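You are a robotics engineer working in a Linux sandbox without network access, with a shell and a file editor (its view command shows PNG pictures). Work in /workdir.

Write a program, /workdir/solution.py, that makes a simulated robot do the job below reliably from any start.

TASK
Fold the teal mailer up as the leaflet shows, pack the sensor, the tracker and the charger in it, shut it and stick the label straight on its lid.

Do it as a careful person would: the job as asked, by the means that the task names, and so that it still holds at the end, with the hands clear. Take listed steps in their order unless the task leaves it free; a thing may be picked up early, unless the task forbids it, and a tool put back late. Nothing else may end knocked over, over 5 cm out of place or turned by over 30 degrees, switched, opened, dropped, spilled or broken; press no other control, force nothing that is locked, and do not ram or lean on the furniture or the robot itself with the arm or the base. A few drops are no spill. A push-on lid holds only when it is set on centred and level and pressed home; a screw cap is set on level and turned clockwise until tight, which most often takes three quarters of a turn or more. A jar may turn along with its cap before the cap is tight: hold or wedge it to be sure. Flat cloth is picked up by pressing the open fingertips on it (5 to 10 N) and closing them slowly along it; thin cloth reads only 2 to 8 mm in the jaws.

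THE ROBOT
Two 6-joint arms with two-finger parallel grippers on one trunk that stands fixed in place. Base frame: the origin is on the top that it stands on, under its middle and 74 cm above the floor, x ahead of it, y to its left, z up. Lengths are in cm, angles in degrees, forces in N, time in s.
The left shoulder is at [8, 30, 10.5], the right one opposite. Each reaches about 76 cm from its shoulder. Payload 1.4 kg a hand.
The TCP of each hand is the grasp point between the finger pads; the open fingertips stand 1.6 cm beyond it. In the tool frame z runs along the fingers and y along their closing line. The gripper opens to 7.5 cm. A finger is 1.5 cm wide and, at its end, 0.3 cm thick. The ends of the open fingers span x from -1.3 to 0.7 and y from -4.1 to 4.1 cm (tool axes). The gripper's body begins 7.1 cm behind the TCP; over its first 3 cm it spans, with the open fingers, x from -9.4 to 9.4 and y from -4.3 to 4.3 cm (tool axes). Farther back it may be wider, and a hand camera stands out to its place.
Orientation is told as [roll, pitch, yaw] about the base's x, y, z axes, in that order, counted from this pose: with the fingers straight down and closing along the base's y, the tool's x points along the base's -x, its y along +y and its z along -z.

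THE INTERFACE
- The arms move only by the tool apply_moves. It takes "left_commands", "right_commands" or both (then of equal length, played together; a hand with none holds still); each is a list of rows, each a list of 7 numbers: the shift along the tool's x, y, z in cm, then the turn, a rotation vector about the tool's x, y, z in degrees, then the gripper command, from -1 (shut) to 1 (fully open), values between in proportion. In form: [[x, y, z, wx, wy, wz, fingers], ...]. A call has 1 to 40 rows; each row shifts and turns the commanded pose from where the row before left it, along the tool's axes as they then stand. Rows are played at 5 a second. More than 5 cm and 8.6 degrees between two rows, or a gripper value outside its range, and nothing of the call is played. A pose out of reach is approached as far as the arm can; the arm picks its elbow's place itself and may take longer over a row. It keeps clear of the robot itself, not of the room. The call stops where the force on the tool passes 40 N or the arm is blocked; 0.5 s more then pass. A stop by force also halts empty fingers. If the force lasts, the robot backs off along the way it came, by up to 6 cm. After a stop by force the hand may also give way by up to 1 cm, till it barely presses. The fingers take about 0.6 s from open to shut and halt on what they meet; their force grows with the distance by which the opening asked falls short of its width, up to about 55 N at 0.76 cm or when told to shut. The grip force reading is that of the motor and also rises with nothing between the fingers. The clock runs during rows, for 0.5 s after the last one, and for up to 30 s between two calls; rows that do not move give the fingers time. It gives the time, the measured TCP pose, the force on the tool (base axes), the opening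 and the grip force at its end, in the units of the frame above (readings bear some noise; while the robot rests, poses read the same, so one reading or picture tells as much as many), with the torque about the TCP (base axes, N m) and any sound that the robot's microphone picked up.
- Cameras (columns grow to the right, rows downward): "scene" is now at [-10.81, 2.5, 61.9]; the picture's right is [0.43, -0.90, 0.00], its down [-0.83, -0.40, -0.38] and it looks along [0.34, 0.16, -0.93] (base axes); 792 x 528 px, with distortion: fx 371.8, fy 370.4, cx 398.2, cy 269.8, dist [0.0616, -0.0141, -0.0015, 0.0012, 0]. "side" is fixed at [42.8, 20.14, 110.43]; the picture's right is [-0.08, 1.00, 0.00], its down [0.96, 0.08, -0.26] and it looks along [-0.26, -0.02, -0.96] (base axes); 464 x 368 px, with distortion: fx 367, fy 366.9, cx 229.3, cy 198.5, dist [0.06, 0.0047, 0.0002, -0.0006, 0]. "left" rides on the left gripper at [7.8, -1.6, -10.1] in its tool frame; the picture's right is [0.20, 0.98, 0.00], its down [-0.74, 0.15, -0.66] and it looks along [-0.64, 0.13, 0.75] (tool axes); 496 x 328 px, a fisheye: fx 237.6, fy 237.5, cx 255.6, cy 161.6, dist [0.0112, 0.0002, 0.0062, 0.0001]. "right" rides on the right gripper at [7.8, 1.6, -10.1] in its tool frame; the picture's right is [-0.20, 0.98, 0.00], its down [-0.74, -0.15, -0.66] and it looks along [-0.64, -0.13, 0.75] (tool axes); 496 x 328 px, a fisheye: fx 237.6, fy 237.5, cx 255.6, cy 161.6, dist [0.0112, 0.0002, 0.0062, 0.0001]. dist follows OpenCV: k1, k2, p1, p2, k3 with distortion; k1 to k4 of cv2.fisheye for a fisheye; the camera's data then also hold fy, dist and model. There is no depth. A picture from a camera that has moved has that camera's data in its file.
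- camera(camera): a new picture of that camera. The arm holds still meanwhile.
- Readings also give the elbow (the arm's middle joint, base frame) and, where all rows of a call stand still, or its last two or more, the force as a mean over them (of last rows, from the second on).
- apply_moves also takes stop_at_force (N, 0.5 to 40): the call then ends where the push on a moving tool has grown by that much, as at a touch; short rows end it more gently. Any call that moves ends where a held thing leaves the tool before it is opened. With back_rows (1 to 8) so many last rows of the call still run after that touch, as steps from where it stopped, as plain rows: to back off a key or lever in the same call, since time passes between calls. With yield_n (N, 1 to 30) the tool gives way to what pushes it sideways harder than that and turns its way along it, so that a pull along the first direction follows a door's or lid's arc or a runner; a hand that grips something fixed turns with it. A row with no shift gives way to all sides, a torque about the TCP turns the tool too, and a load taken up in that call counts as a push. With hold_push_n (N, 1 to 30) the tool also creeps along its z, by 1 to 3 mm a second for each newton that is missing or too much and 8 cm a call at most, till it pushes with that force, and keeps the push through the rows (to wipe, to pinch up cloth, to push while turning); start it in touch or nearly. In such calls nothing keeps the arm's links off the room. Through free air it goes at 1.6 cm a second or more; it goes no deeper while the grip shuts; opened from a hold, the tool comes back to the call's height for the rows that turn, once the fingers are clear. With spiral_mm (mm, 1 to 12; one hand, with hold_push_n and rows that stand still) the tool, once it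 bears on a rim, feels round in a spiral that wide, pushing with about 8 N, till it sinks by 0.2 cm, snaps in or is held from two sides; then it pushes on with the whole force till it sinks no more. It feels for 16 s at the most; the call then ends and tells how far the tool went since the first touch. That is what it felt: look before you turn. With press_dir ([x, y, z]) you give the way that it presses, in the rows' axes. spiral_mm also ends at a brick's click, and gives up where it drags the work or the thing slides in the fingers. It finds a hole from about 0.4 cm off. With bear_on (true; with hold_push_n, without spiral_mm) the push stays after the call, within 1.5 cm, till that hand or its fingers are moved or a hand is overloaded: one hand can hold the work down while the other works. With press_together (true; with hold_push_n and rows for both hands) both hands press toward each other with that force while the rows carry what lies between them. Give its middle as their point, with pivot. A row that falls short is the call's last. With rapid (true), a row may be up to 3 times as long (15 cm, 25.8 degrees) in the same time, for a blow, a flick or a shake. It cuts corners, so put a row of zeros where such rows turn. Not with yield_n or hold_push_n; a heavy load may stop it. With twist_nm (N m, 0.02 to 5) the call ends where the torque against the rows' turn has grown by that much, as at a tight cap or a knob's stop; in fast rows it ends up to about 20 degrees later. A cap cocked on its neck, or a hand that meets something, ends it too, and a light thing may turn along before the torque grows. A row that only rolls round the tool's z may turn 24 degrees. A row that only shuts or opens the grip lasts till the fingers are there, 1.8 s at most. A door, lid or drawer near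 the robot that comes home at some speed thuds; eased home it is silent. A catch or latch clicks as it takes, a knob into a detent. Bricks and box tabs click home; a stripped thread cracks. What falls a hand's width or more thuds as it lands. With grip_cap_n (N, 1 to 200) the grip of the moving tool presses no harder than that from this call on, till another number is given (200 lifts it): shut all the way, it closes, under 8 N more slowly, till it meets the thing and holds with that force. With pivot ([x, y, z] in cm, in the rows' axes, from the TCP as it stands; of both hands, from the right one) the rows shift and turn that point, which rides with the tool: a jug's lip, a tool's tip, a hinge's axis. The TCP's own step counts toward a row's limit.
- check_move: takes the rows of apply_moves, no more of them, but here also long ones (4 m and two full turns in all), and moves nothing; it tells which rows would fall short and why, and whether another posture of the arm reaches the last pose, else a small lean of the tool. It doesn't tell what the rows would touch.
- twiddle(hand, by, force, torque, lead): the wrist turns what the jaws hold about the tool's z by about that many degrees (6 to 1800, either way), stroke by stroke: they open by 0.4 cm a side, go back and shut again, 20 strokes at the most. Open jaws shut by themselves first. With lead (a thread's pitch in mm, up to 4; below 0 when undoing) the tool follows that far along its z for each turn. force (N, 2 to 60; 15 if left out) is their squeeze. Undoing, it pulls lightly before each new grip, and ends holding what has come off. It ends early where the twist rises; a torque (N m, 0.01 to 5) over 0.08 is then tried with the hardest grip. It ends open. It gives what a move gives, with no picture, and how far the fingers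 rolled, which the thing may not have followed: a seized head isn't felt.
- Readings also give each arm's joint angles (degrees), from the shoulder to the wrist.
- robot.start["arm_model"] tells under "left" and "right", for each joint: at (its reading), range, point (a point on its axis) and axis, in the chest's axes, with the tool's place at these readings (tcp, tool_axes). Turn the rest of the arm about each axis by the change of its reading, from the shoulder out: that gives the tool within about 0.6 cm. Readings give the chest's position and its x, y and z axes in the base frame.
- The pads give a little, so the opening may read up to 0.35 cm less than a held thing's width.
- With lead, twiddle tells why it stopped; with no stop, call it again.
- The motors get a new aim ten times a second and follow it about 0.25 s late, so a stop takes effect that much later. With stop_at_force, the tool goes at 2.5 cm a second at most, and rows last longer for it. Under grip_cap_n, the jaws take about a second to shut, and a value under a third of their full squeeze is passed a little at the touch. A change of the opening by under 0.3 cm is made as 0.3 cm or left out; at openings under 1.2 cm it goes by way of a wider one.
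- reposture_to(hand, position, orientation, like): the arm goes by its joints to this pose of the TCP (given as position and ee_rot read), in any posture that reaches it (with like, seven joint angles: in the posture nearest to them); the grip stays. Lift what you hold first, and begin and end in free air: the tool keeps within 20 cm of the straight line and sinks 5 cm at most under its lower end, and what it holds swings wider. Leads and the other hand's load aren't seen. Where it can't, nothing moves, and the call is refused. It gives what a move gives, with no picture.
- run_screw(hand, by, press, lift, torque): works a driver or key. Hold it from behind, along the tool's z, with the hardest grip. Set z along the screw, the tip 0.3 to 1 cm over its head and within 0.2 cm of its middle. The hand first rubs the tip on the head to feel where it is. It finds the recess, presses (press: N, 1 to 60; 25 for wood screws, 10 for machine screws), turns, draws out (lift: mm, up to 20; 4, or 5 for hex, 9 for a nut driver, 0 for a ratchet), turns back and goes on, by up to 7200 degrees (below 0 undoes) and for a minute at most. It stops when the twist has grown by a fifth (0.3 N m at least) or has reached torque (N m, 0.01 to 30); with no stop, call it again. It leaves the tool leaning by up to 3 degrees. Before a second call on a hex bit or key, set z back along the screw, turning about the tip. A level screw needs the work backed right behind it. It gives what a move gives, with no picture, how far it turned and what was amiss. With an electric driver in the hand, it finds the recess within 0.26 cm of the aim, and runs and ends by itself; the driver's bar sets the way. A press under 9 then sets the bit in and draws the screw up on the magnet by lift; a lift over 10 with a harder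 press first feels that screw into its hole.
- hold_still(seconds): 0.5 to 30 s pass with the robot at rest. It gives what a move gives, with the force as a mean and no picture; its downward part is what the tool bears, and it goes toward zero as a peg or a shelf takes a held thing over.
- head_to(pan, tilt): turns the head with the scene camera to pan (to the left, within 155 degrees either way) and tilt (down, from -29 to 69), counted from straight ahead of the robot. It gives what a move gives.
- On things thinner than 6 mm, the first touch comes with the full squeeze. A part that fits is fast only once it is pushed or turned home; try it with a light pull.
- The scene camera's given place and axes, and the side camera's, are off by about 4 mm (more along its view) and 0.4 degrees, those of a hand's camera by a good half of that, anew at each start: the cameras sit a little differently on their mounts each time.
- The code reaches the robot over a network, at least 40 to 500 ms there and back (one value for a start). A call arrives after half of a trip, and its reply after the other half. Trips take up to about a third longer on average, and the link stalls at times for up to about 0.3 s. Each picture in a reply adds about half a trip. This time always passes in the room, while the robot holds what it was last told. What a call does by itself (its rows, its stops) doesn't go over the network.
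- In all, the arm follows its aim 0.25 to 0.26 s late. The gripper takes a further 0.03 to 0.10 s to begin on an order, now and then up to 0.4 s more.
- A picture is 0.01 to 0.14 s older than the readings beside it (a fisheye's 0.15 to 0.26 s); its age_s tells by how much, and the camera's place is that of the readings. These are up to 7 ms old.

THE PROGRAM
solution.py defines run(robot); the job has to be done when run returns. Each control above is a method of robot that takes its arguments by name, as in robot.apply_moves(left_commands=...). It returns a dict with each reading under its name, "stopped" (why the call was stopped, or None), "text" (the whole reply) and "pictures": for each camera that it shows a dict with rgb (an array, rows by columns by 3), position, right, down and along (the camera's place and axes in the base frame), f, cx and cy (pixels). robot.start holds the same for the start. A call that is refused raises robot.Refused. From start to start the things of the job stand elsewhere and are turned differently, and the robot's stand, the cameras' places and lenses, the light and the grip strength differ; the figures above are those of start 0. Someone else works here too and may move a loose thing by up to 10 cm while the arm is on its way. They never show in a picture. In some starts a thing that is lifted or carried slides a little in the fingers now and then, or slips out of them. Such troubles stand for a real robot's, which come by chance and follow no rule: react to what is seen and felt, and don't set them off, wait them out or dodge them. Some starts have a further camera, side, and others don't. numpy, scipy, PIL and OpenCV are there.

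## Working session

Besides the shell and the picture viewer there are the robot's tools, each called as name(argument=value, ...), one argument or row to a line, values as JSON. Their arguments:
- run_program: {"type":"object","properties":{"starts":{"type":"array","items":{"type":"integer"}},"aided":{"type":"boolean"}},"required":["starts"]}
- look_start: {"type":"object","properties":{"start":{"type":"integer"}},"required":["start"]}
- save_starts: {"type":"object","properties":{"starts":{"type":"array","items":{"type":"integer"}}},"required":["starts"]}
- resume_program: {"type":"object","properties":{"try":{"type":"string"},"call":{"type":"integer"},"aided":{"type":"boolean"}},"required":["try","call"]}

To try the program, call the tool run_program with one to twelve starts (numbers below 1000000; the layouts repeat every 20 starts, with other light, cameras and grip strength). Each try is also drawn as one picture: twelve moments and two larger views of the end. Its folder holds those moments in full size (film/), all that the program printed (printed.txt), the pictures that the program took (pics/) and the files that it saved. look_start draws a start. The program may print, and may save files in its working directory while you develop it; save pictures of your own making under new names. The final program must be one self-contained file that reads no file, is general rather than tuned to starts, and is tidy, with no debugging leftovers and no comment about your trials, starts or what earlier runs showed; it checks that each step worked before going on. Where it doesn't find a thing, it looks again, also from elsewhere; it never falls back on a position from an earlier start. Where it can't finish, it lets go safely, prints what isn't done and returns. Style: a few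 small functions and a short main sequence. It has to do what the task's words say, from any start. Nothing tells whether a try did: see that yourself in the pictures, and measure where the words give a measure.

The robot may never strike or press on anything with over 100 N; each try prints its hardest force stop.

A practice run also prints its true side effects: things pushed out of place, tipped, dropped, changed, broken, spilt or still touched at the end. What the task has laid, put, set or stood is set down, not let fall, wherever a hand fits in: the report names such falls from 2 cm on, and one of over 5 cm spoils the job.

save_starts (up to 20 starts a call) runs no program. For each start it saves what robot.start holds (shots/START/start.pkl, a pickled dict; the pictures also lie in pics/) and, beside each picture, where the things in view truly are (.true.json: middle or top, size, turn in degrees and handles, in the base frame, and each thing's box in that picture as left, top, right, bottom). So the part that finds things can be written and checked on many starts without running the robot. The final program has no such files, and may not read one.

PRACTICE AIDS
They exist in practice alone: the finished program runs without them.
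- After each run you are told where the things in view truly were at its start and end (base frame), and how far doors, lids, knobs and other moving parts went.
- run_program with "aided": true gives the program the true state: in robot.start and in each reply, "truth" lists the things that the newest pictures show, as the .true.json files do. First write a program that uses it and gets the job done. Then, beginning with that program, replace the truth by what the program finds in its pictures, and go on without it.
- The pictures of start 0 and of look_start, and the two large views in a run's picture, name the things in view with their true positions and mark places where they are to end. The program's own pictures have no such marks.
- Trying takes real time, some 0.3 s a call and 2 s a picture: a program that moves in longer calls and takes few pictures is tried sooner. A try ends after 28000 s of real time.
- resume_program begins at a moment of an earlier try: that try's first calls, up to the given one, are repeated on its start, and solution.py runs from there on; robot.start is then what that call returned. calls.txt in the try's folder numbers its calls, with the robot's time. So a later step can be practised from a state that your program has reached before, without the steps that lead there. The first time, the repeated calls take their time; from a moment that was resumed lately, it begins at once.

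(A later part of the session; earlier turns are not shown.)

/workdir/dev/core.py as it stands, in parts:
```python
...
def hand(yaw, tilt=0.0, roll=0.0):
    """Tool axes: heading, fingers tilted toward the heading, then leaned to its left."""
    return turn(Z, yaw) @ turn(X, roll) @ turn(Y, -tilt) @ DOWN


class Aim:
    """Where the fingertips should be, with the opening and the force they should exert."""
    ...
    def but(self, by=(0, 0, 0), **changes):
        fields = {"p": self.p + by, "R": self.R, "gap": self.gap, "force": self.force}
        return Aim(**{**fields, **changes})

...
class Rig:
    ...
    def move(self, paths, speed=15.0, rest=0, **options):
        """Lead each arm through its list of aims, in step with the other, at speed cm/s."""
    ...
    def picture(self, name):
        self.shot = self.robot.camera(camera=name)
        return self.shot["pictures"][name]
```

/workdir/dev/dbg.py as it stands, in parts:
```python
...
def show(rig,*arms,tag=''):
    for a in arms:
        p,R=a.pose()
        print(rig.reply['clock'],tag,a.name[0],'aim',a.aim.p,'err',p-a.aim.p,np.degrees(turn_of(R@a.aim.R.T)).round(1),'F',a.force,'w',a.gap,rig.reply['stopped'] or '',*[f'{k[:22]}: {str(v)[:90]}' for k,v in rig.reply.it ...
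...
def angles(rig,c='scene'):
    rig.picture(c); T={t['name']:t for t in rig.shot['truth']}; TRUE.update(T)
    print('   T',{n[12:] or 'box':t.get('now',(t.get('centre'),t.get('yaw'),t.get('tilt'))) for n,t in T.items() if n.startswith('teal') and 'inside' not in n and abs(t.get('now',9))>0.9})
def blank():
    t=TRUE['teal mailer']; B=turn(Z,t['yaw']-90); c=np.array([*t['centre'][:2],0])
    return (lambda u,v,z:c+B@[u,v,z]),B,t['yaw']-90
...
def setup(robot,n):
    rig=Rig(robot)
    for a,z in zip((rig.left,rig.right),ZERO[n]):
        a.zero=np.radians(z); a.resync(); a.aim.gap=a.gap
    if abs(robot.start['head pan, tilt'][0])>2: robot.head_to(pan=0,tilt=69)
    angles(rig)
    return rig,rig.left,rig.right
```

run_program(
  starts=[11],
  aided=true,
)

```text
start 11: the program ran to its end; ended at 51 s after 30 calls; force stops 0; side effects: kit mailer left inner is still touched; picture: runs/010_start11/film.png
truly, at the start (base frame, cm): teal mailer middle [25.8, 9.1, 0.2], turned 92.0 degrees; sensor middle [24.7, -21.1, 0.9], turned 88.0 degrees; teal mailer inside top [25.4, 9.1, 0.3], turned 92.0 degrees; tracker middle [13.4, -19.8, 0.9], turned 118.0 degrees; charger middle [1.3, -14.4, 0.9], turned 87.0 degrees; label middle [13.2, 53.2, 7.5], turned 119.0 degrees; teal mailer right front ear middle [34.1, 21.3, 0.2], turned to -0.0 degrees (shut 90.0, open 0.0); teal mailer right inner wall middle [25.3, 29.0, 0.2], turned to 0.0 degrees (shut 90.0, open 0.0); teal mailer right wall top middle [25.4, 25.6, 0.2], turned to 0.0 degrees (shut 90.0, open 0.0); teal mailer right outer wall middle [25.5, 22.1, 0.2], turned to -0.0 degrees (shut 90.0, open 0.0); teal mailer front wall middle [34.6, 9.3, 0.2], turned to -0.0 degrees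 (shut 90.0, open 0.0); teal mailer left inner wall middle [26.4, -10.8, 0.2], turned to 0.0 degrees (shut 90.0, open 0.0); teal mailer right back ear middle [16.8, 20.8, 0.2], turned to 0.0 degrees (shut 90.0, open 0.0); teal mailer left wall top middle [26.3, -7.4, 0.2], turned to 0.0 degrees (shut 90.0, open 0.0); teal mailer left front ear middle [34.8, -2.6, 0.2], turned to -0.0 degrees (shut 90.0, open 0.0); teal mailer left outer wall middle [26.2, -3.9, 0.2], turned to -0.0 degrees (shut 90.0, open 0.0)
truly, at the end (base frame, cm): teal mailer middle [21.0, 6.6, 0.2], turned 110.0 degrees; sensor middle [24.7, -21.1, 0.9], turned 88.0 degrees; teal mailer inside top [20.6, 6.5, 0.3], turned 110.0 degrees; tracker middle [13.4, -19.8, 0.9], turned 118.0 degrees; charger middle [1.3, -14.4, 0.9], turned 87.0 degrees; label middle [13.2, 53.2, 7.5], turned 119.0 degrees; teal mailer left inner wall middle [27.8, -12.1, 0.1], turned to 0.7 degrees (shut 90.0, open 0.0); teal mailer left wall top middle [26.6, -8.8, 0.1], turned to -0.4 degrees (shut 90.0, open 0.0); teal mailer left outer wall middle [25.4, -5.6, 0.2], turned to -0.2 degrees (shut 90.0, open 0.0); teal mailer front wall middle [28.5, 9.4, 2.3], turned to 41.7 degrees (shut 90.0, open 0.0); teal mailer left back ear middle [17.0, -7.6, 0.2], turned to 0.9 degrees (shut 90.0, open 0.0); teal mailer left front ear middle [32.5, -1.9, 2.2], turned to 0.0 degrees (shut 90.0, open 0.0); teal mailer right front ear middle [24.3, 20.6, 2.2], turned to 0.0 degrees (shut 90.0, open 0.0); teal mailer left lid wing middle [8.4, -9.7, 0.2], turned to 0.9 degrees (shut 90.0, open 0.0); teal mailer right outer wall middle [16.5, 18.9, 0.2], turned to -0.1 degrees (shut 90.0, open 0.0); teal mailer back wall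 middle [12.7, 3.6, 0.2], turned to -0.1 degrees (shut 90.0, open 0.0)
truly, parts that move: teal mailer right front ear turns from 90 (shut) to 0 (open) degrees: -0 at the start, -0 to -0 on the way, 0 at the end; teal mailer right inner wall turns from 90 (shut) to 0 (open) degrees: 0 at the start, 0 to 0.1 on the way, 0.1 at the end; teal mailer right wall top turns from 90 (shut) to 0 (open) degrees: 0 at the start, 0 to 0.2 on the way, 0.2 at the end; teal mailer right outer wall turns from 90 (shut) to 0 (open) degrees: -0 at the start, -0.4 to 0.1 on the way, -0.1 at the end; teal mailer front wall turns from 90 (shut) to 0 (open) degrees: -0 at the start, -0.4 to 85.6 on the way, 41.7 at the end; teal mailer left inner wall turns from 90 (shut) to 0 (open) degrees: 0 at the start, 0 to 0.7 on the way, 0.7 at the end; teal mailer right back ear turns from 90 (shut) to 0 (open) degrees: 0 at the start, 0 to 0 on the way, 0 at the end; teal mailer left wall top turns from 90 (shut) to 0 (open) degrees: 0 at the start, -0.6 to 0.3 on the way, -0.4 at the end
   T {'box': ([25.8, 9.1, 0.2], 92.0, 0)}
5.7  l aim [38.89 12.56 -0.7 ] err [-0.36  0.14  0.01] [0.6 0.8 0.5] F [0.6 0.4 2.7] w 0.0 
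5.7  r aim [25.51  3.09  3.  ] err [-0.24 -0.11 -0.06] [-0.2  0.2  0.4] F [ 0.2 -0.5  1.6] w 5.9 
7.7  l aim [38.89 12.56 -0.7 ] err [-0.12 -0.08  0.1 ] [-0.1  0.3 -0.1] F [1.2 0.4 1.3] w 0.0 
7.7  r aim [25.51  3.09  3.  ] err [ 0.15  0.02 -0.07] [ 0.1 -0.  -0. ] F [-2.5 -3.5 -0.5] w 5.9 
9.5  r aim [25.51  3.09  0.3 ] err [-0.26 -0.38  0.11] [-0.8  0.5  0.2] F [-1.2  1.6 21.3] w 5.89 
10.7  l aim [37.74 12.52 -0.25] err [ 0.26  0.1  -0.57] [-0.2 -0.1 -0.1] F [11.7  3.  -3.2] w 0.0 
13.3  l aim [34.32 12.4   4.36] err [ 1.52  0.36 -0.43] [-0.8 -3.4  0. ] F [10.9  4.3 -1.1] w 0.0 
   T {'box': ([25.6, 9.1, 0.2], 92.0, 0), 'front wall': 44.3}
15.7  l aim [31.02 12.28  5.32] err [ 0.92  0.09 -0.08] [-0.3 -1.6  0.3] F [8.6 1.8 1.8] w 0.0 
   T {'box': ([25.6, 9.1, 0.2], 92.0, 0), 'front wall': 85.6}
19.5  r aim [26.46 -9.89  0.3 ] err [-0.42 -0.5   0.06] [-1.1  0.9 -0.3] F [-1.5  1.2 20.4] w 5.87 
   T {'box': ([21.6, 6.9, 0.4], 108.0, 1), 'front wall': 45.9}
21.6  l aim [29.04 12.21  4.55] err [-1.05  0.38 -0.34] [0.9 3.1 0.1] F [7.6 3.  1.9] w 0.0 
   T {'box': ([21.4, 6.8, 0.2], 109.0, 0), 'front wall': 62.2}
   T {'box': ([21.4, 6.8, 0.2], 109.0, 0), 'front wall': 41.7}
28.1  l aim [27.46 12.16  3.18] err [-0.52  0.24 -0.56] [0.6 1.9 0.1] F [6.2 2.1 1.3] w 0.0 
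   T {'box': ([21.2, 6.7, 0.2], 110.0, 0), 'front wall': 66.3}
   T {'box': ([21.2, 6.7, 0.2], 110.0, 0), 'front wall': 41.7}
36.3  l aim [26.61 12.13  1.27] err [ 0.36  0.22 -0.06] [0.4 0.  0.2] F [4.  5.  8.2] w 0.0 
   T {'box': ([21.0, 6.6, 0.2], 110.0, 0), 'front wall': 64.3}
   T {'box': ([21.0, 6.6, 0.2], 110.0, 0), 'front wall': 41.7}
   T {'box': ([21.0, 6.6, 0.2], 110.0, 0), 'front wall': 41.7}
```

```bash
cd /workdir; head -12 runs/010_start11/printed.txt | cut -c1-200
```

```text
   T {'box': ([25.8, 9.1, 0.2], 92.0, 0)}
5.7  l aim [38.89 12.56 -0.7 ] err [-0.36  0.14  0.01] [0.6 0.8 0.5] F [0.6 0.4 2.7] w 0.0 
5.7  r aim [25.51  3.09  3.  ] err [-0.24 -0.11 -0.06] [-0.2  0.2  0.4] F [ 0.2 -0.5  1.6] w 5.9 
7.7  l aim [38.89 12.56 -0.7 ] err [-0.12 -0.08  0.1 ] [-0.1  0.3 -0.1] F [1.2 0.4 1.3] w 0.0 
7.7  r aim [25.51  3.09  3.  ] err [ 0.15  0.02 -0.07] [ 0.1 -0.  -0. ] F [-2.5 -3.5 -0.5] w 5.9 
9.5  r aim [25.51  3.09  0.3 ] err [-0.26 -0.38  0.11] [-0.8  0.5  0.2] F [-1.2  1.6 21.3] w 5.89 
10.7  l aim [37.74 12.52 -0.25] err [ 0.26  0.1  -0.57] [-0.2 -0.1 -0.1] F [11.7  3.  -3.2] w 0.0 
13.3  l aim [34.32 12.4   4.36] err [ 1.52  0.36 -0.43] [-0.8 -3.4  0. ] F [10.9  4.3 -1.1] w 0.0 
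   T {'box': ([25.6, 9.1, 0.2], 92.0, 0), 'front wall': 44.3}
15.7  l aim [31.02 12.28  5.32] err [ 0.92  0.09 -0.08] [-0.3 -1.6  0.3] F [8.6 1.8 1.8] w 0.0 
   T {'box': ([25.6, 9.1, 0.2], 92.0, 0), 'front wall': 85.6}
19.5  r aim [26.46 -9.89  0.3 ] err [-0.42 -0.5   0.06] [-1.1  0.9 -0.3] F [-1.5  1.2 20.4] w 5.87 
```

```bash
cd /workdir
cat > dev/exp.py <<'E'
def run(robot):
    rig,L,R=setup(robot,11); W,B,yaw=blank()
    def press(arm,p,Rm,gap=6,f=15):
        a=Aim(p,Rm,gap)
        rig.move({arm:[arm.aim.but(force=0*Z),arm.aim.but(by=3*Z,force=0*Z),a.but(by=3*Z)]}); rig.move({arm:[a,a.but(force=-f*Z)]},speed=6)
    Hl=hand(yaw-90,45,-25)
    hold=Aim(W(-0.5,-6,3),hand(yaw+90,20),gap=6)
    rig.move({R:[hold.but(by=(0,0,4)),hold],L:[Aim(W(14,3,6),Hl),Aim(W(13.2,3,-0.7),Hl)]},rest=1)
    rig.move({R:[hold.but(p=W(-0.5,-6,0.3)),hold.but(p=W(-0.5,-6,0.3),force=-15*Z)]},speed=5)
    def arc(a,r,f=0,fr=0):
        a=np.radians(a); rad=B@[np.cos(a),0,np.sin(a)]; tan=B@[-np.sin(a),0,np.cos(a)]
        return Aim(W(5.65,3,0.3)+r*rad-0.55*tan,Hl,force=f*tan-fr*rad)
    rig.move({L:[arc(0,6.5),arc(0,6.4,0,3),arc(10,6.4,3,3),arc(20,6.2,4,2),arc(30,5.8,4,1),arc(45,5.2,4),arc(60,5,4),arc(75,5,4),arc(90,5,4)]},speed=5); show(rig,L); angles(rig)
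    rig.move({L:[arc(a,5) for a in (70,50,30)]},speed=8); angles(rig)
    press(R,W(0,-18.5,0.3),hand(yaw+90,20),7,20); show(rig,R)
    for top in (110,130,150,175):
        rig.move({L:[arc(a,4.8,min(5,1+(a-40)/12)) for a in range(50,top+1,5)]},speed=6,rest=1); show(rig,L); angles(rig)
        rig.move({L:[arc(a,4.8) for a in range(top-10,39,-10)]},speed=10); angles(rig)
    robot.hold_still(seconds=10); angles(rig); rig.picture('left'); rig.picture('right'); rig.picture('side')
E
cat dev/core.py dev/dbg.py dev/exp.py > solution.py
```

```text
(no output)
```

run_program(
  starts=[11],
  aided=true,
)

```text
start 11: the program ran to its end; ended at 60 s after 31 calls; force stops 0; side effects: kit mailer left inner is still touched; picture: runs/011_start11/film.png
truly, at the start (base frame, cm): teal mailer middle [25.8, 9.1, 0.2], turned 92.0 degrees; sensor middle [24.7, -21.1, 0.9], turned 88.0 degrees; teal mailer inside top [25.4, 9.1, 0.3], turned 92.0 degrees; tracker middle [13.4, -19.8, 0.9], turned 118.0 degrees; charger middle [1.3, -14.4, 0.9], turned 87.0 degrees; label middle [13.2, 53.2, 7.5], turned 119.0 degrees; teal mailer right front ear middle [34.1, 21.3, 0.2], turned to -0.0 degrees (shut 90.0, open 0.0); teal mailer right inner wall middle [25.3, 29.0, 0.2], turned to 0.0 degrees (shut 90.0, open 0.0); teal mailer right wall top middle [25.4, 25.6, 0.2], turned to 0.0 degrees (shut 90.0, open 0.0); teal mailer right outer wall middle [25.5, 22.1, 0.2], turned to -0.0 degrees (shut 90.0, open 0.0); teal mailer front wall middle [34.6, 9.3, 0.2], turned to -0.0 degrees (shut 90.0, open 0.0); teal mailer left inner wall middle [26.4, -10.8, 0.2], turned to 0.0 degrees (shut 90.0, open 0.0); teal mailer right back ear middle [16.8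, 20.8, 0.2], turned to 0.0 degrees (shut 90.0, open 0.0); teal mailer left wall top middle [26.3, -7.4, 0.2], turned to 0.0 degrees (shut 90.0, open 0.0); teal mailer left front ear middle [34.8, -2.6, 0.2], turned to -0.0 degrees (shut 90.0, open 0.0); teal mailer left outer wall middle [26.2, -3.9, 0.2], turned to -0.0 degrees (shut 90.0, open 0.0)
truly, at the end (base frame, cm): teal mailer middle [20.6, 7.6, 0.2], turned 107.0 degrees; sensor middle [24.7, -21.1, 0.9], turned 88.0 degrees; teal mailer inside top [20.2, 7.5, 0.4], turned 107.0 degrees; tracker middle [13.4, -19.8, 0.9], turned 118.0 degrees; charger middle [1.3, -14.4, 0.9], turned 87.0 degrees; label middle [13.2, 53.2, 7.5], turned 119.0 degrees; teal mailer left inner wall middle [26.6, -11.4, 0.1], turned to 0.8 degrees (shut 90.0, open 0.0); teal mailer left wall top middle [25.5, -8.1, 0.2], turned to -0.3 degrees (shut 90.0, open 0.0); teal mailer left outer wall middle [24.5, -4.8, 0.2], turned to -0.4 degrees (shut 90.0, open 0.0); teal mailer front wall middle [28.2, 10.0, 2.3], turned to 41.8 degrees (shut 90.0, open 0.0); teal mailer left front ear middle [31.7, -1.4, 2.2], turned to 0.1 degrees (shut 90.0, open 0.0); teal mailer left back ear middle [15.9, -6.4, 0.2], turned to 0.9 degrees (shut 90.0, open 0.0); teal mailer right front ear middle [24.5, 21.5, 2.2], turned to 0.1 degrees (shut 90.0, open 0.0); teal mailer left lid wing middle [7.2, -8.1, 0.2], turned to 0.6 degrees (shut 90.0, open 0.0); teal mailer right outer wall middle [16.7, 20.0, 0.2], turned to -0.4 degrees (shut 90.0, open 0.0); teal mailer back wall middle [12.2, 5.0, 0.2], turned to -0.2 degrees (shut 90.0, open 0.0)
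truly, parts that move: teal mailer right front ear turns from 90 (shut) to 0 (open) degrees: -0 at the start, -0 to 0.1 on the way, 0.1 at the end; teal mailer right inner wall turns from 90 (shut) to 0 (open) degrees: 0 at the start, 0 to 0 on the way, -0 at the end; teal mailer right wall top turns from 90 (shut) to 0 (open) degrees: 0 at the start, 0 to 0.2 on the way, 0.2 at the end; teal mailer right outer wall turns from 90 (shut) to 0 (open) degrees: -0 at the start, -0.4 to 0.1 on the way, -0.4 at the end; teal mailer front wall turns from 90 (shut) to 0 (open) degrees: -0 at the start, -0 to 84 on the way, 41.8 at the end; teal mailer left inner wall turns from 90 (shut) to 0 (open) degrees: 0 at the start, 0 to 0.8 on the way, 0.8 at the end; teal mailer right back ear turns from 90 (shut) to 0 (open) degrees: 0 at the start, 0 to 0 on the way, 0 at the end; teal mailer left wall top turns from 90 (shut) to 0 (open) degrees: 0 at the start, -0.6 to 0 on the way, -0.3 at the end
   T {'box': ([25.8, 9.1, 0.2], 92.0, 0)}
11.3  l aim [31.89 12.31  5.3 ] err [ 0.    0.15 -0.02] [ 0.3 -0.4  0.2] F [9.4 1.7 1. ] w 0.0 
   T {'box': ([25.5, 9.1, 0.2], 93.0, 0), 'front wall': 84.0}
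   T {'box': ([25.5, 9.1, 0.2], 93.0, 0), 'front wall': 41.6}
17.6  r aim [26.45 -9.39  0.3 ] err [-0.71 -0.77 -0.35] [-1.7  1.5  0. ] F [-3.2  0.3 23.4] w 6.97 
21.2  l aim [30.22 12.26  5.  ] err [-1.66  0.43 -0.54] [ 1.5  4.6 -0.2] F [ 7.5  2.4 -0.4] w 0.0 
   T {'box': ([22.4, 8.4, 0.3], 102.0, 1), 'front wall': 74.5}
   T {'box': ([22.4, 8.4, 0.2], 102.0, 0), 'front wall': 41.8}
27.9  l aim [28.68 12.2   4.33] err [-1.11  0.21 -0.51] [ 1.   3.  -0.2] F [ 8.6  2.4 -0.4] w 0.0 
   T {'box': ([21.6, 8.1, 0.2], 104.0, 0), 'front wall': 74.1}
   T {'box': ([21.6, 8.1, 0.2], 104.0, 0), 'front wall': 41.8}
35.7  l aim [27.46 12.16  3.18] err [-0.67  0.36 -0.69] [ 1.5  1.7 -0. ] F [6.9 2.9 1. ] w 0.0 
   T {'box': ([21.0, 7.8, 0.2], 106.0, 0), 'front wall': 72.4}
   T {'box': ([21.0, 7.8, 0.2], 106.0, 0), 'front wall': 41.8}
44.8  l aim [26.61 12.13  1.27] err [ 0.2   0.39 -0.1 ] [1.6 0.4 0.1] F [ 7.9  6.  10.9] w 0.0 
   T {'box': ([20.6, 7.6, 0.2], 107.0, 0), 'front wall': 66.7}
   T {'box': ([20.6, 7.6, 0.2], 108.0, 0), 'front wall': 41.8}
   T {'box': ([20.6, 7.6, 0.2], 107.0, 0), 'front wall': 41.8}
```

```bash
cd /workdir; sed -i 's|press(R,W(0,-18.5,0.3),hand(yaw+90,20),7,20)|press(R,W(-7.5,1,0.3),hand(yaw+90,30),6,20)|; s|for top in (110,130,150,175):|for top in (115,135,155,178):|' dev/exp.py; cat dev/core.py dev/dbg.py dev/exp.py > solution.py
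```

```text
(no output)
```

run_program(
  starts=[11],
  aided=true,
)

```text
start 11: the program ran to its end; ended at 60 s after 31 calls; force stops 0; side effects: kit mailer is still touched; kit mailer back is still touched; picture: runs/012_start11/film.png
truly, at the start (base frame, cm): teal mailer middle [25.8, 9.1, 0.2], turned 92.0 degrees; sensor middle [24.7, -21.1, 0.9], turned 88.0 degrees; teal mailer inside top [25.4, 9.1, 0.3], turned 92.0 degrees; tracker middle [13.4, -19.8, 0.9], turned 118.0 degrees; charger middle [1.3, -14.4, 0.9], turned 87.0 degrees; label middle [13.2, 53.2, 7.5], turned 119.0 degrees; teal mailer right front ear middle [34.1, 21.3, 0.2], turned to -0.0 degrees (shut 90.0, open 0.0); teal mailer right inner wall middle [25.3, 29.0, 0.2], turned to 0.0 degrees (shut 90.0, open 0.0); teal mailer right wall top middle [25.4, 25.6, 0.2], turned to 0.0 degrees (shut 90.0, open 0.0); teal mailer right outer wall middle [25.5, 22.1, 0.2], turned to -0.0 degrees (shut 90.0, open 0.0); teal mailer front wall middle [34.6, 9.3, 0.2], turned to -0.0 degrees (shut 90.0, open 0.0); teal mailer left inner wall middle [26.4, -10.8, 0.2], turned to 0.0 degrees (shut 90.0, open 0.0); teal mailer right back ear middle [16.8, 20.8, 0.2], turned to 0.0 degrees (shut 90.0, open 0.0); teal mailer left wall top middle [26.3, -7.4, 0.2], turned to 0.0 degrees (shut 90.0, open 0.0); teal mailer left front ear middle [34.8, -2.6, 0.2], turned to -0.0 degrees (shut 90.0, open 0.0); teal mailer left outer wall middle [26.2, -3.9, 0.2], turned to -0.0 degrees (shut 90.0, open 0.0)
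truly, at the end (base frame, cm): teal mailer middle [25.5, 9.1, 0.2], turned 93.0 degrees; sensor middle [24.7, -21.1, 0.9], turned 88.0 degrees; teal mailer inside top [25.1, 9.1, 0.3], turned 93.0 degrees; tracker middle [13.4, -19.8, 0.9], turned 118.0 degrees; charger middle [1.3, -14.4, 0.9], turned 87.0 degrees; label middle [13.2, 53.2, 7.5], turned 119.0 degrees; teal mailer back wall middle [16.7, 8.7, 0.2], turned to -0.0 degrees (shut 90.0, open 0.0); teal mailer front wall middle [31.8, 9.4, 3.2], turned to 79.0 degrees (shut 90.0, open 0.0); teal mailer right front ear middle [31.3, 21.4, 3.1], turned to -1.3 degrees (shut 90.0, open 0.0); teal mailer lid middle [8.1, 8.3, 0.2], turned to 0.1 degrees (shut 90.0, open 0.0); teal mailer left back ear middle [17.4, -3.2, 0.2], turned to 0.3 degrees (shut 90.0, open 0.0); teal mailer right back ear middle [16.3, 20.7, 0.2], turned to 0.1 degrees (shut 90.0, open 0.0); teal mailer right outer wall middle [24.9, 22.1, 0.2], turned to 0.0 degrees (shut 90.0, open 0.0); teal mailer left outer wall middle [26.1, -3.8, 0.2], turned to 0.0 degrees (shut 90.0, open 0.0); teal mailer left lid wing middle [8.6, -2.7, 0.2], turned to 0.3 degrees (shut 90.0, open 0.0); teal mailer right lid wing middle [7.6, 19.4, 0.2], turned to 0.1 degrees (shut 90.0, open 0.0)
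truly, parts that move: teal mailer right front ear turns from 90 (shut) to 0 (open) degrees: -0 at the start, -4 to 0.1 on the way, -1.3 at the end; teal mailer right inner wall turns from 90 (shut) to 0 (open) degrees: 0 at the start, 0 to 0 on the way, 0 at the end; teal mailer right wall top turns from 90 (shut) to 0 (open) degrees: 0 at the start, 0 to 0 on the way, 0 at the end; teal mailer right outer wall turns from 90 (shut) to 0 (open) degrees: -0 at the start, -0 to 0.1 on the way, 0 at the end; teal mailer front wall turns from 90 (shut) to 0 (open) degrees: -0 at the start, -0 to 136.5 on the way, 79 at the end; teal mailer left inner wall turns from 90 (shut) to 0 (open) degrees: 0 at the start, 0 to 0 on the way, -0 at the end; teal mailer right back ear turns from 90 (shut) to 0 (open) degrees: 0 at the start, 0 to 0.1 on the way, 0.1 at the end; teal mailer left wall top turns from 90 (shut) to 0 (open) degrees: 0 at the start, 0 to 0 on the way, -0 at the end
   T {'box': ([25.8, 9.1, 0.2], 92.0, 0)}
11.3  l aim [31.89 12.31  5.3 ] err [0.02 0.15 0.02] [ 0.3 -0.3  0.2] F [8.7 2.1 1.2] w 0.0 
   T {'box': ([25.6, 9.1, 0.2], 93.0, 0), 'front wall': 84.0}
   T {'box': ([25.6, 9.1, 0.2], 93.0, 0), 'front wall': 41.8}
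17.5  r aim [18.27  9.84  0.3 ] err [-0.64 -0.95 -0.24] [-2.2  0.6  0.3] F [ 1.1 -1.  25.5] w 5.9 
21.3  l aim [29.81 12.24  4.88] err [ 0.7   0.21 -0.56] [ 0.3 -1.8 -0.2] F [11.   2.7  0.5] w 0.0 
   T {'box': ([25.6, 9.1, 0.2], 93.0, 0), 'front wall': 107.0}
   T {'box': ([25.6, 9.1, 0.2], 93.0, 0), 'front wall': 56.1}
28.2  l aim [28.34 12.19  4.08] err [ 0.33  0.06 -0.03] [ 0.2 -1.1 -0.2] F [8.7 1.2 4. ] w 0.0 
   T {'box': ([25.6, 9.1, 0.2], 93.0, 0), 'front wall': 135.1, 'right front ear': -1.2}
   T {'box': ([25.6, 9.1, 0.2], 93.0, 0), 'front wall': 69.7, 'right front ear': -1.4}
36.1  l aim [27.23 12.15  2.83] err [ 2.22 -0.39  0.25] [-1.8 -5.7  0.2] F [8.9 1.8 5.6] w 0.0 
   T {'box': ([25.5, 9.1, 0.2], 93.0, 0), 'front wall': 136.5, 'right front ear': -4.0}
   T {'box': ([25.5, 9.1, 0.2], 93.0, 0), 'front wall': 76.7, 'right front ear': -1.1}
45.3  l aim [26.61 12.13  1.27] err [ 4.3  -0.9   0.59] [ -3.1 -10.6   0.1] F [6.9 1.8 9.1] w 0.0 
   T {'box': ([25.5, 9.1, 0.2], 93.0, 0), 'front wall': 121.7, 'right front ear': -1.3}
   T {'box': ([25.5, 9.1, 0.2], 93.0, 0), 'front wall': 79.0, 'right front ear': -1.3}
   T {'box': ([25.5, 9.1, 0.2], 93.0, 0), 'front wall': 79.0, 'right front ear': -1.3}
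```

```bash
cd /workdir; ls; ls dev runs; wc -l dev/*.py
```

```text
dev
pics
runs
shots
solution.py
start0
view
dev:
calib.pkl
core.py
dbg.py
exp.py
flat.py
geo.py
kin.py
lib0.py
montage.py
sysid.py

runs:
002_start0
003_start11
004_start11
005_start11
006_start11
007_start11
008_start11
008_start14
009_start11
010_start11
011_start11
012_start11
  191 dev/core.py
   22 dev/dbg.py
   19 dev/exp.py
   40 dev/flat.py
   42 dev/geo.py
   35 dev/kin.py
   73 dev/lib0.py
   17 dev/montage.py
   19 dev/sysid.py
  458 total
```

```bash
cd /workdir; cat dev/core.py dev/dbg.py dev/exp.py
```

```text
import cv2
import numpy as np
from scipy.ndimage import map_coordinates
from scipy.optimize import least_squares
from scipy.spatial.transform import Rotation

X, Y, Z = np.eye(3)
DOWN = np.diag([-1.0, 1.0, -1.0])
TIP = np.array([-0.15, 0.0, 1.6])
JOINTS = [0, 1, 3, 4, 5, 6]
STIFFNESS = np.array([80.0, 80.0, 80.0, 10.0, 10.0, 10.0])
FRICTION = np.radians([0.45, 0.85, 0.95, 0.8, 0.85, 0.8])
OPEN = 7.5


class Stuck(Exception):
    """A step could not be done."""


def unit(v):
    v = np.asarray(v, float)
    return v / np.linalg.norm(v)


def spin(w):
    return cv2.Rodrigues(np.asarray(w, float))[0]


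def turn(axis, degrees):
    return spin(unit(axis) * np.radians(degrees))


def turn_of(R):
    return cv2.Rodrigues(R)[0].ravel()


def hand(yaw, tilt=0.0, roll=0.0):
    """Tool axes: heading, fingers tilted toward the heading, then leaned to its left."""
    return turn(Z, yaw) @ turn(X, roll) @ turn(Y, -tilt) @ DOWN


class Aim:
    """Where the fingertips should be, with the opening and the force they should exert."""

    def __init__(self, p, R, gap=0.0, force=(0, 0, 0)):
        self.p, self.R, self.gap, self.force = np.asarray(p, float), R, gap, np.asarray(force, float)

    def but(self, by=(0, 0, 0), **changes):
        fields = {"p": self.p + by, "R": self.R, "gap": self.gap, "force": self.force}
        return Aim(**{**fields, **changes})

    def toward(self, other, t):
        R = spin(turn_of(other.R @ self.R.T) * t) @ self.R
        return Aim(self.p + (other.p - self.p) * t, R, self.gap + (other.gap - self.gap) * t,
                   self.force + (other.force - self.force) * t)


class Arm:
    """Kinematics of one arm, with the joint zero errors and the friction of its soft joints."""

    def __init__(self, start, name):
        model, chest = start["arm_model"][name], np.array([0.0, 0.0, 10.5])
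        self.name = name
        self.home = np.radians(model["at"])[JOINTS]
        self.limits = np.radians(model["range"])[JOINTS]
        self.points = np.array(model["point"])[JOINTS] + chest
        self.axes = np.array([unit(model["axis"][j]) for j in JOINTS])
        self.tool = Rotation.from_matrix(np.array(model["tool_axes"]).T).as_matrix()
        self.tip = np.array(model["tcp"]) + chest + self.tool @ TIP
        self.zero = np.zeros(6)
        self.mount = np.zeros(6)
        self.trim = np.zeros(6)
        self.way = np.zeros(6)
        self.read(start)
        self.resync()

    def forward(self, q):
        R, t, points, axes = np.eye(3), np.zeros(3), [], []
        for point, axis, angle in zip(self.points, self.axes, q - self.home):
            points.append(R @ point + t)
            axes.append(R @ axis)
            step = spin(axis * angle)
            t, R = t + R @ (point - step @ point), R @ step
        p, axes = R @ self.tip + t, np.array(axes)
        return p, R @ self.tool, np.vstack([np.cross(axes, p - np.array(points)).T, 15 * axes.T])

    def inverse(self, p, R, q, margin=0.0):
        low, high = (self.limits + self.zero[:, None] + np.radians([margin, -margin])).T
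        for _ in range(60):
            at, axes, jacobian = self.forward(q)
            error = np.r_[p - at, 15 * turn_of(R @ axes.T)]
            if np.linalg.norm(error) < 0.005:
                break
            weight = np.array([1, 1, 1, 0.3, 0.3, 0.3])
            free = np.ones(6)
            for _ in range(2):
                J = jacobian * weight[:, None] * free
                step = J.T @ np.linalg.solve(J @ J.T + 0.05 * np.eye(6), error * weight)
                free = free * ~(((q <= low) & (step < 0)) | ((q >= high) & (step > 0)))
            if np.abs(step).max() < 1e-4:
                break
            q = np.clip(q + step * min(1, 0.3 / np.abs(step).max()), low, high)
        return q, np.linalg.norm(error)

    def read(self, reply):
        self.q = np.radians(reply[self.name + "_joint angles"])[JOINTS]
        R = Rotation.from_euler("xyz", reply[self.name + "_ee_rot"], degrees=True).as_matrix() @ DOWN
        self.told = (np.array(reply[self.name + "_position"]) + R @ TIP, R)
        self.gap = reply[self.name + "_gripper_width"]
        self.force = np.array(reply[self.name + "_ft_force"])

    def pose(self):
        return self.forward(self.q + self.zero)[:2]

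    def resync(self):
        self.sent, self.goal = self.told, self.q + self.zero
        self.aim = Aim(*self.pose(), gap=self.aim.gap if hasattr(self, "aim") else OPEN)

    def command(self, aim):
        """The pose to send so that the hand comes to lie at the aim and exerts its force."""
        goal, _ = self.inverse(aim.p, aim.R, self.goal, margin=1.5)
        self.way = np.clip(self.way + (goal - self.goal) / np.radians(0.15), -1, 1)
        self.goal, self.aim = goal, aim
        load = self.forward(goal)[2][:3].T @ aim.force / 100 / STIFFNESS
        q = goal - self.zero + self.way * FRICTION + self.trim + load
        return self.forward(np.clip(q, *(self.limits + np.radians([0.3, -0.3])).T))[:2]

    def rows(self, pose, count):
        (p0, R0), (p1, R1) = self.sent, pose
        shift, w = (p1 - R1 @ TIP - p0 + R0 @ TIP) / count, turn_of(R0.T @ R1) / count
        self.sent = pose
        grip = float(np.clip(2 * self.aim.gap / OPEN - 1, -1, 1))
        return [[*map(float, (R0 @ spin(w * k)).T @ shift), *map(float, np.degrees(w)), grip] for k in range(count)]


def steps(a, b, stride, swing):
    return int(np.ceil(max(1e-6, np.linalg.norm(a[0] - b[0]) / stride, np.degrees(np.linalg.norm(turn_of(a[1].T @ b[1]))) / swing)))


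class Rig:
    """Both arms and the cameras."""

    def __init__(self, robot):
        self.robot = robot
        self.left, self.right = Arm(robot.start, "left"), Arm(robot.start, "right")
        self.reply = robot.start

    def take(self, reply):
        self.reply = reply
        for arm in (self.left, self.right):
            arm.read(reply)
            if reply["stopped"]:
                arm.resync()
        return reply

    def move(self, paths, speed=15.0, rest=0, **options):
        """Lead each arm through its list of aims, in step with the other, at speed cm/s."""
        paths = {arm: path if isinstance(path, list) else [path] for arm, path in paths.items()}
        rows = {arm: [] for arm in paths}
        for k in range(max(map(len, paths.values()))):
            legs = {arm: (arm.aim, path[min(k, len(path) - 1)]) for arm, path in paths.items()}
            count = max(steps((a.p, a.R), (b.p, b.R), speed / 5, 7.0) for a, b in legs.values())
            for i in range(1, count + 1):
                poses = {arm: arm.command(a.toward(b, i / count)) for arm, (a, b) in legs.items()}
                split = max(steps(arm.sent, pose, 4.6, 8.5) for arm, pose in poses.items())
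                for arm, pose in poses.items():
                    rows[arm] += arm.rows(pose, split)
        for arm in paths:
            rows[arm] += [[0.0] * 6 + [rows[arm][-1][6]]] * rest
        for first in range(0, max(map(len, rows.values())), 40):
            chunk = {arm.name + "_commands": part[first:first + 40] for arm, part in rows.items()}
            if self.take(self.robot.apply_moves(**chunk, **options))["stopped"]:
                return False
        return True

    def settle(self, arms, tolerance=0.2, tries=3):
        """In free air, trim the commands until the joints stand at their goals."""
        for _ in range(tries):
            off = [arm for arm in arms if np.linalg.norm(arm.pose()[0] - arm.forward(arm.goal)[0]) > tolerance]
            if not off:
                return
            for arm in off:
                error = arm.goal - arm.zero - arm.q
                short = (error * arm.way > 0) | (np.abs(error) < np.radians(0.15))
                arm.trim = np.clip(arm.trim + np.where(short, error, 0.5 * error), -0.02, 0.02)
                arm.way = np.where(short, arm.way, np.sign(error))
            self.move({arm: arm.aim for arm in off}, rest=1)

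    def picture(self, name):
        self.shot = self.robot.camera(camera=name)
        return self.shot["pictures"][name]

import pickle
np.set_printoptions(precision=2,suppress=True,linewidth=200)
def show(rig,*arms,tag=''):
    for a in arms:
        p,R=a.pose()
        print(rig.reply['clock'],tag,a.name[0],'aim',a.aim.p,'err',p-a.aim.p,np.degrees(turn_of(R@a.aim.R.T)).round(1),'F',a.force,'w',a.gap,rig.reply['stopped'] or '',*[f'{k[:22]}: {str(v)[:90]}' for k,v in rig.reply.items() if 'reach' in k or 'sound' in k or 'hear' in k])
TRUE={}
def angles(rig,c='scene'):
    rig.picture(c); T={t['name']:t for t in rig.shot['truth']}; TRUE.update(T)
    print('   T',{n[12:] or 'box':t.get('now',(t.get('centre'),t.get('yaw'),t.get('tilt'))) for n,t in T.items() if n.startswith('teal') and 'inside' not in n and abs(t.get('now',9))>0.9})
def blank():
    t=TRUE['teal mailer']; B=turn(Z,t['yaw']-90); c=np.array([*t['centre'][:2],0])
    return (lambda u,v,z:c+B@[u,v,z]),B,t['yaw']-90
ZERO={11:([1.38,-2.86,2.03,-3.6,-0.01,-0.48],[.57,.04,.45,-.02,2.27,4.27]),14:([.36,.63,.24,-.56,1.14,-1.51],[-1.07,.2,.53,1.23,-1.24,.59])}
def setup(robot,n):
    rig=Rig(robot)
    for a,z in zip((rig.left,rig.right),ZERO[n]):
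        a.zero=np.radians(z); a.resync(); a.aim.gap=a.gap
    if abs(robot.start['head pan, tilt'][0])>2: robot.head_to(pan=0,tilt=69)
    angles(rig)
    return rig,rig.left,rig.right
def run(robot):
    rig,L,R=setup(robot,11); W,B,yaw=blank()
    def press(arm,p,Rm,gap=6,f=15):
        a=Aim(p,Rm,gap)
        rig.move({arm:[arm.aim.but(force=0*Z),arm.aim.but(by=3*Z,force=0*Z),a.but(by=3*Z)]}); rig.move({arm:[a,a.but(force=-f*Z)]},speed=6)
    Hl=hand(yaw-90,45,-25)
    hold=Aim(W(-0.5,-6,3),hand(yaw+90,20),gap=6)
    rig.move({R:[hold.but(by=(0,0,4)),hold],L:[Aim(W(14,3,6),Hl),Aim(W(13.2,3,-0.7),Hl)]},rest=1)
    rig.move({R:[hold.but(p=W(-0.5,-6,0.3)),hold.but(p=W(-0.5,-6,0.3),force=-15*Z)]},speed=5)
    def arc(a,r,f=0,fr=0):
        a=np.radians(a); rad=B@[np.cos(a),0,np.sin(a)]; tan=B@[-np.sin(a),0,np.cos(a)]
        return Aim(W(5.65,3,0.3)+r*rad-0.55*tan,Hl,force=f*tan-fr*rad)
    rig.move({L:[arc(0,6.5),arc(0,6.4,0,3),arc(10,6.4,3,3),arc(20,6.2,4,2),arc(30,5.8,4,1),arc(45,5.2,4),arc(60,5,4),arc(75,5,4),arc(90,5,4)]},speed=5); show(rig,L); angles(rig)
    rig.move({L:[arc(a,5) for a in (70,50,30)]},speed=8); angles(rig)
    press(R,W(-7.5,1,0.3),hand(yaw+90,30),6,20); show(rig,R)
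    for top in (115,135,155,178):
        rig.move({L:[arc(a,4.8,min(5,1+(a-40)/12)) for a in range(50,top+1,5)]},speed=6,rest=1); show(rig,L); angles(rig)
        rig.move({L:[arc(a,4.8) for a in range(top-10,39,-10)]},speed=10); angles(rig)
    robot.hold_still(seconds=10); angles(rig); rig.picture('left'); rig.picture('right'); rig.picture('side')
```

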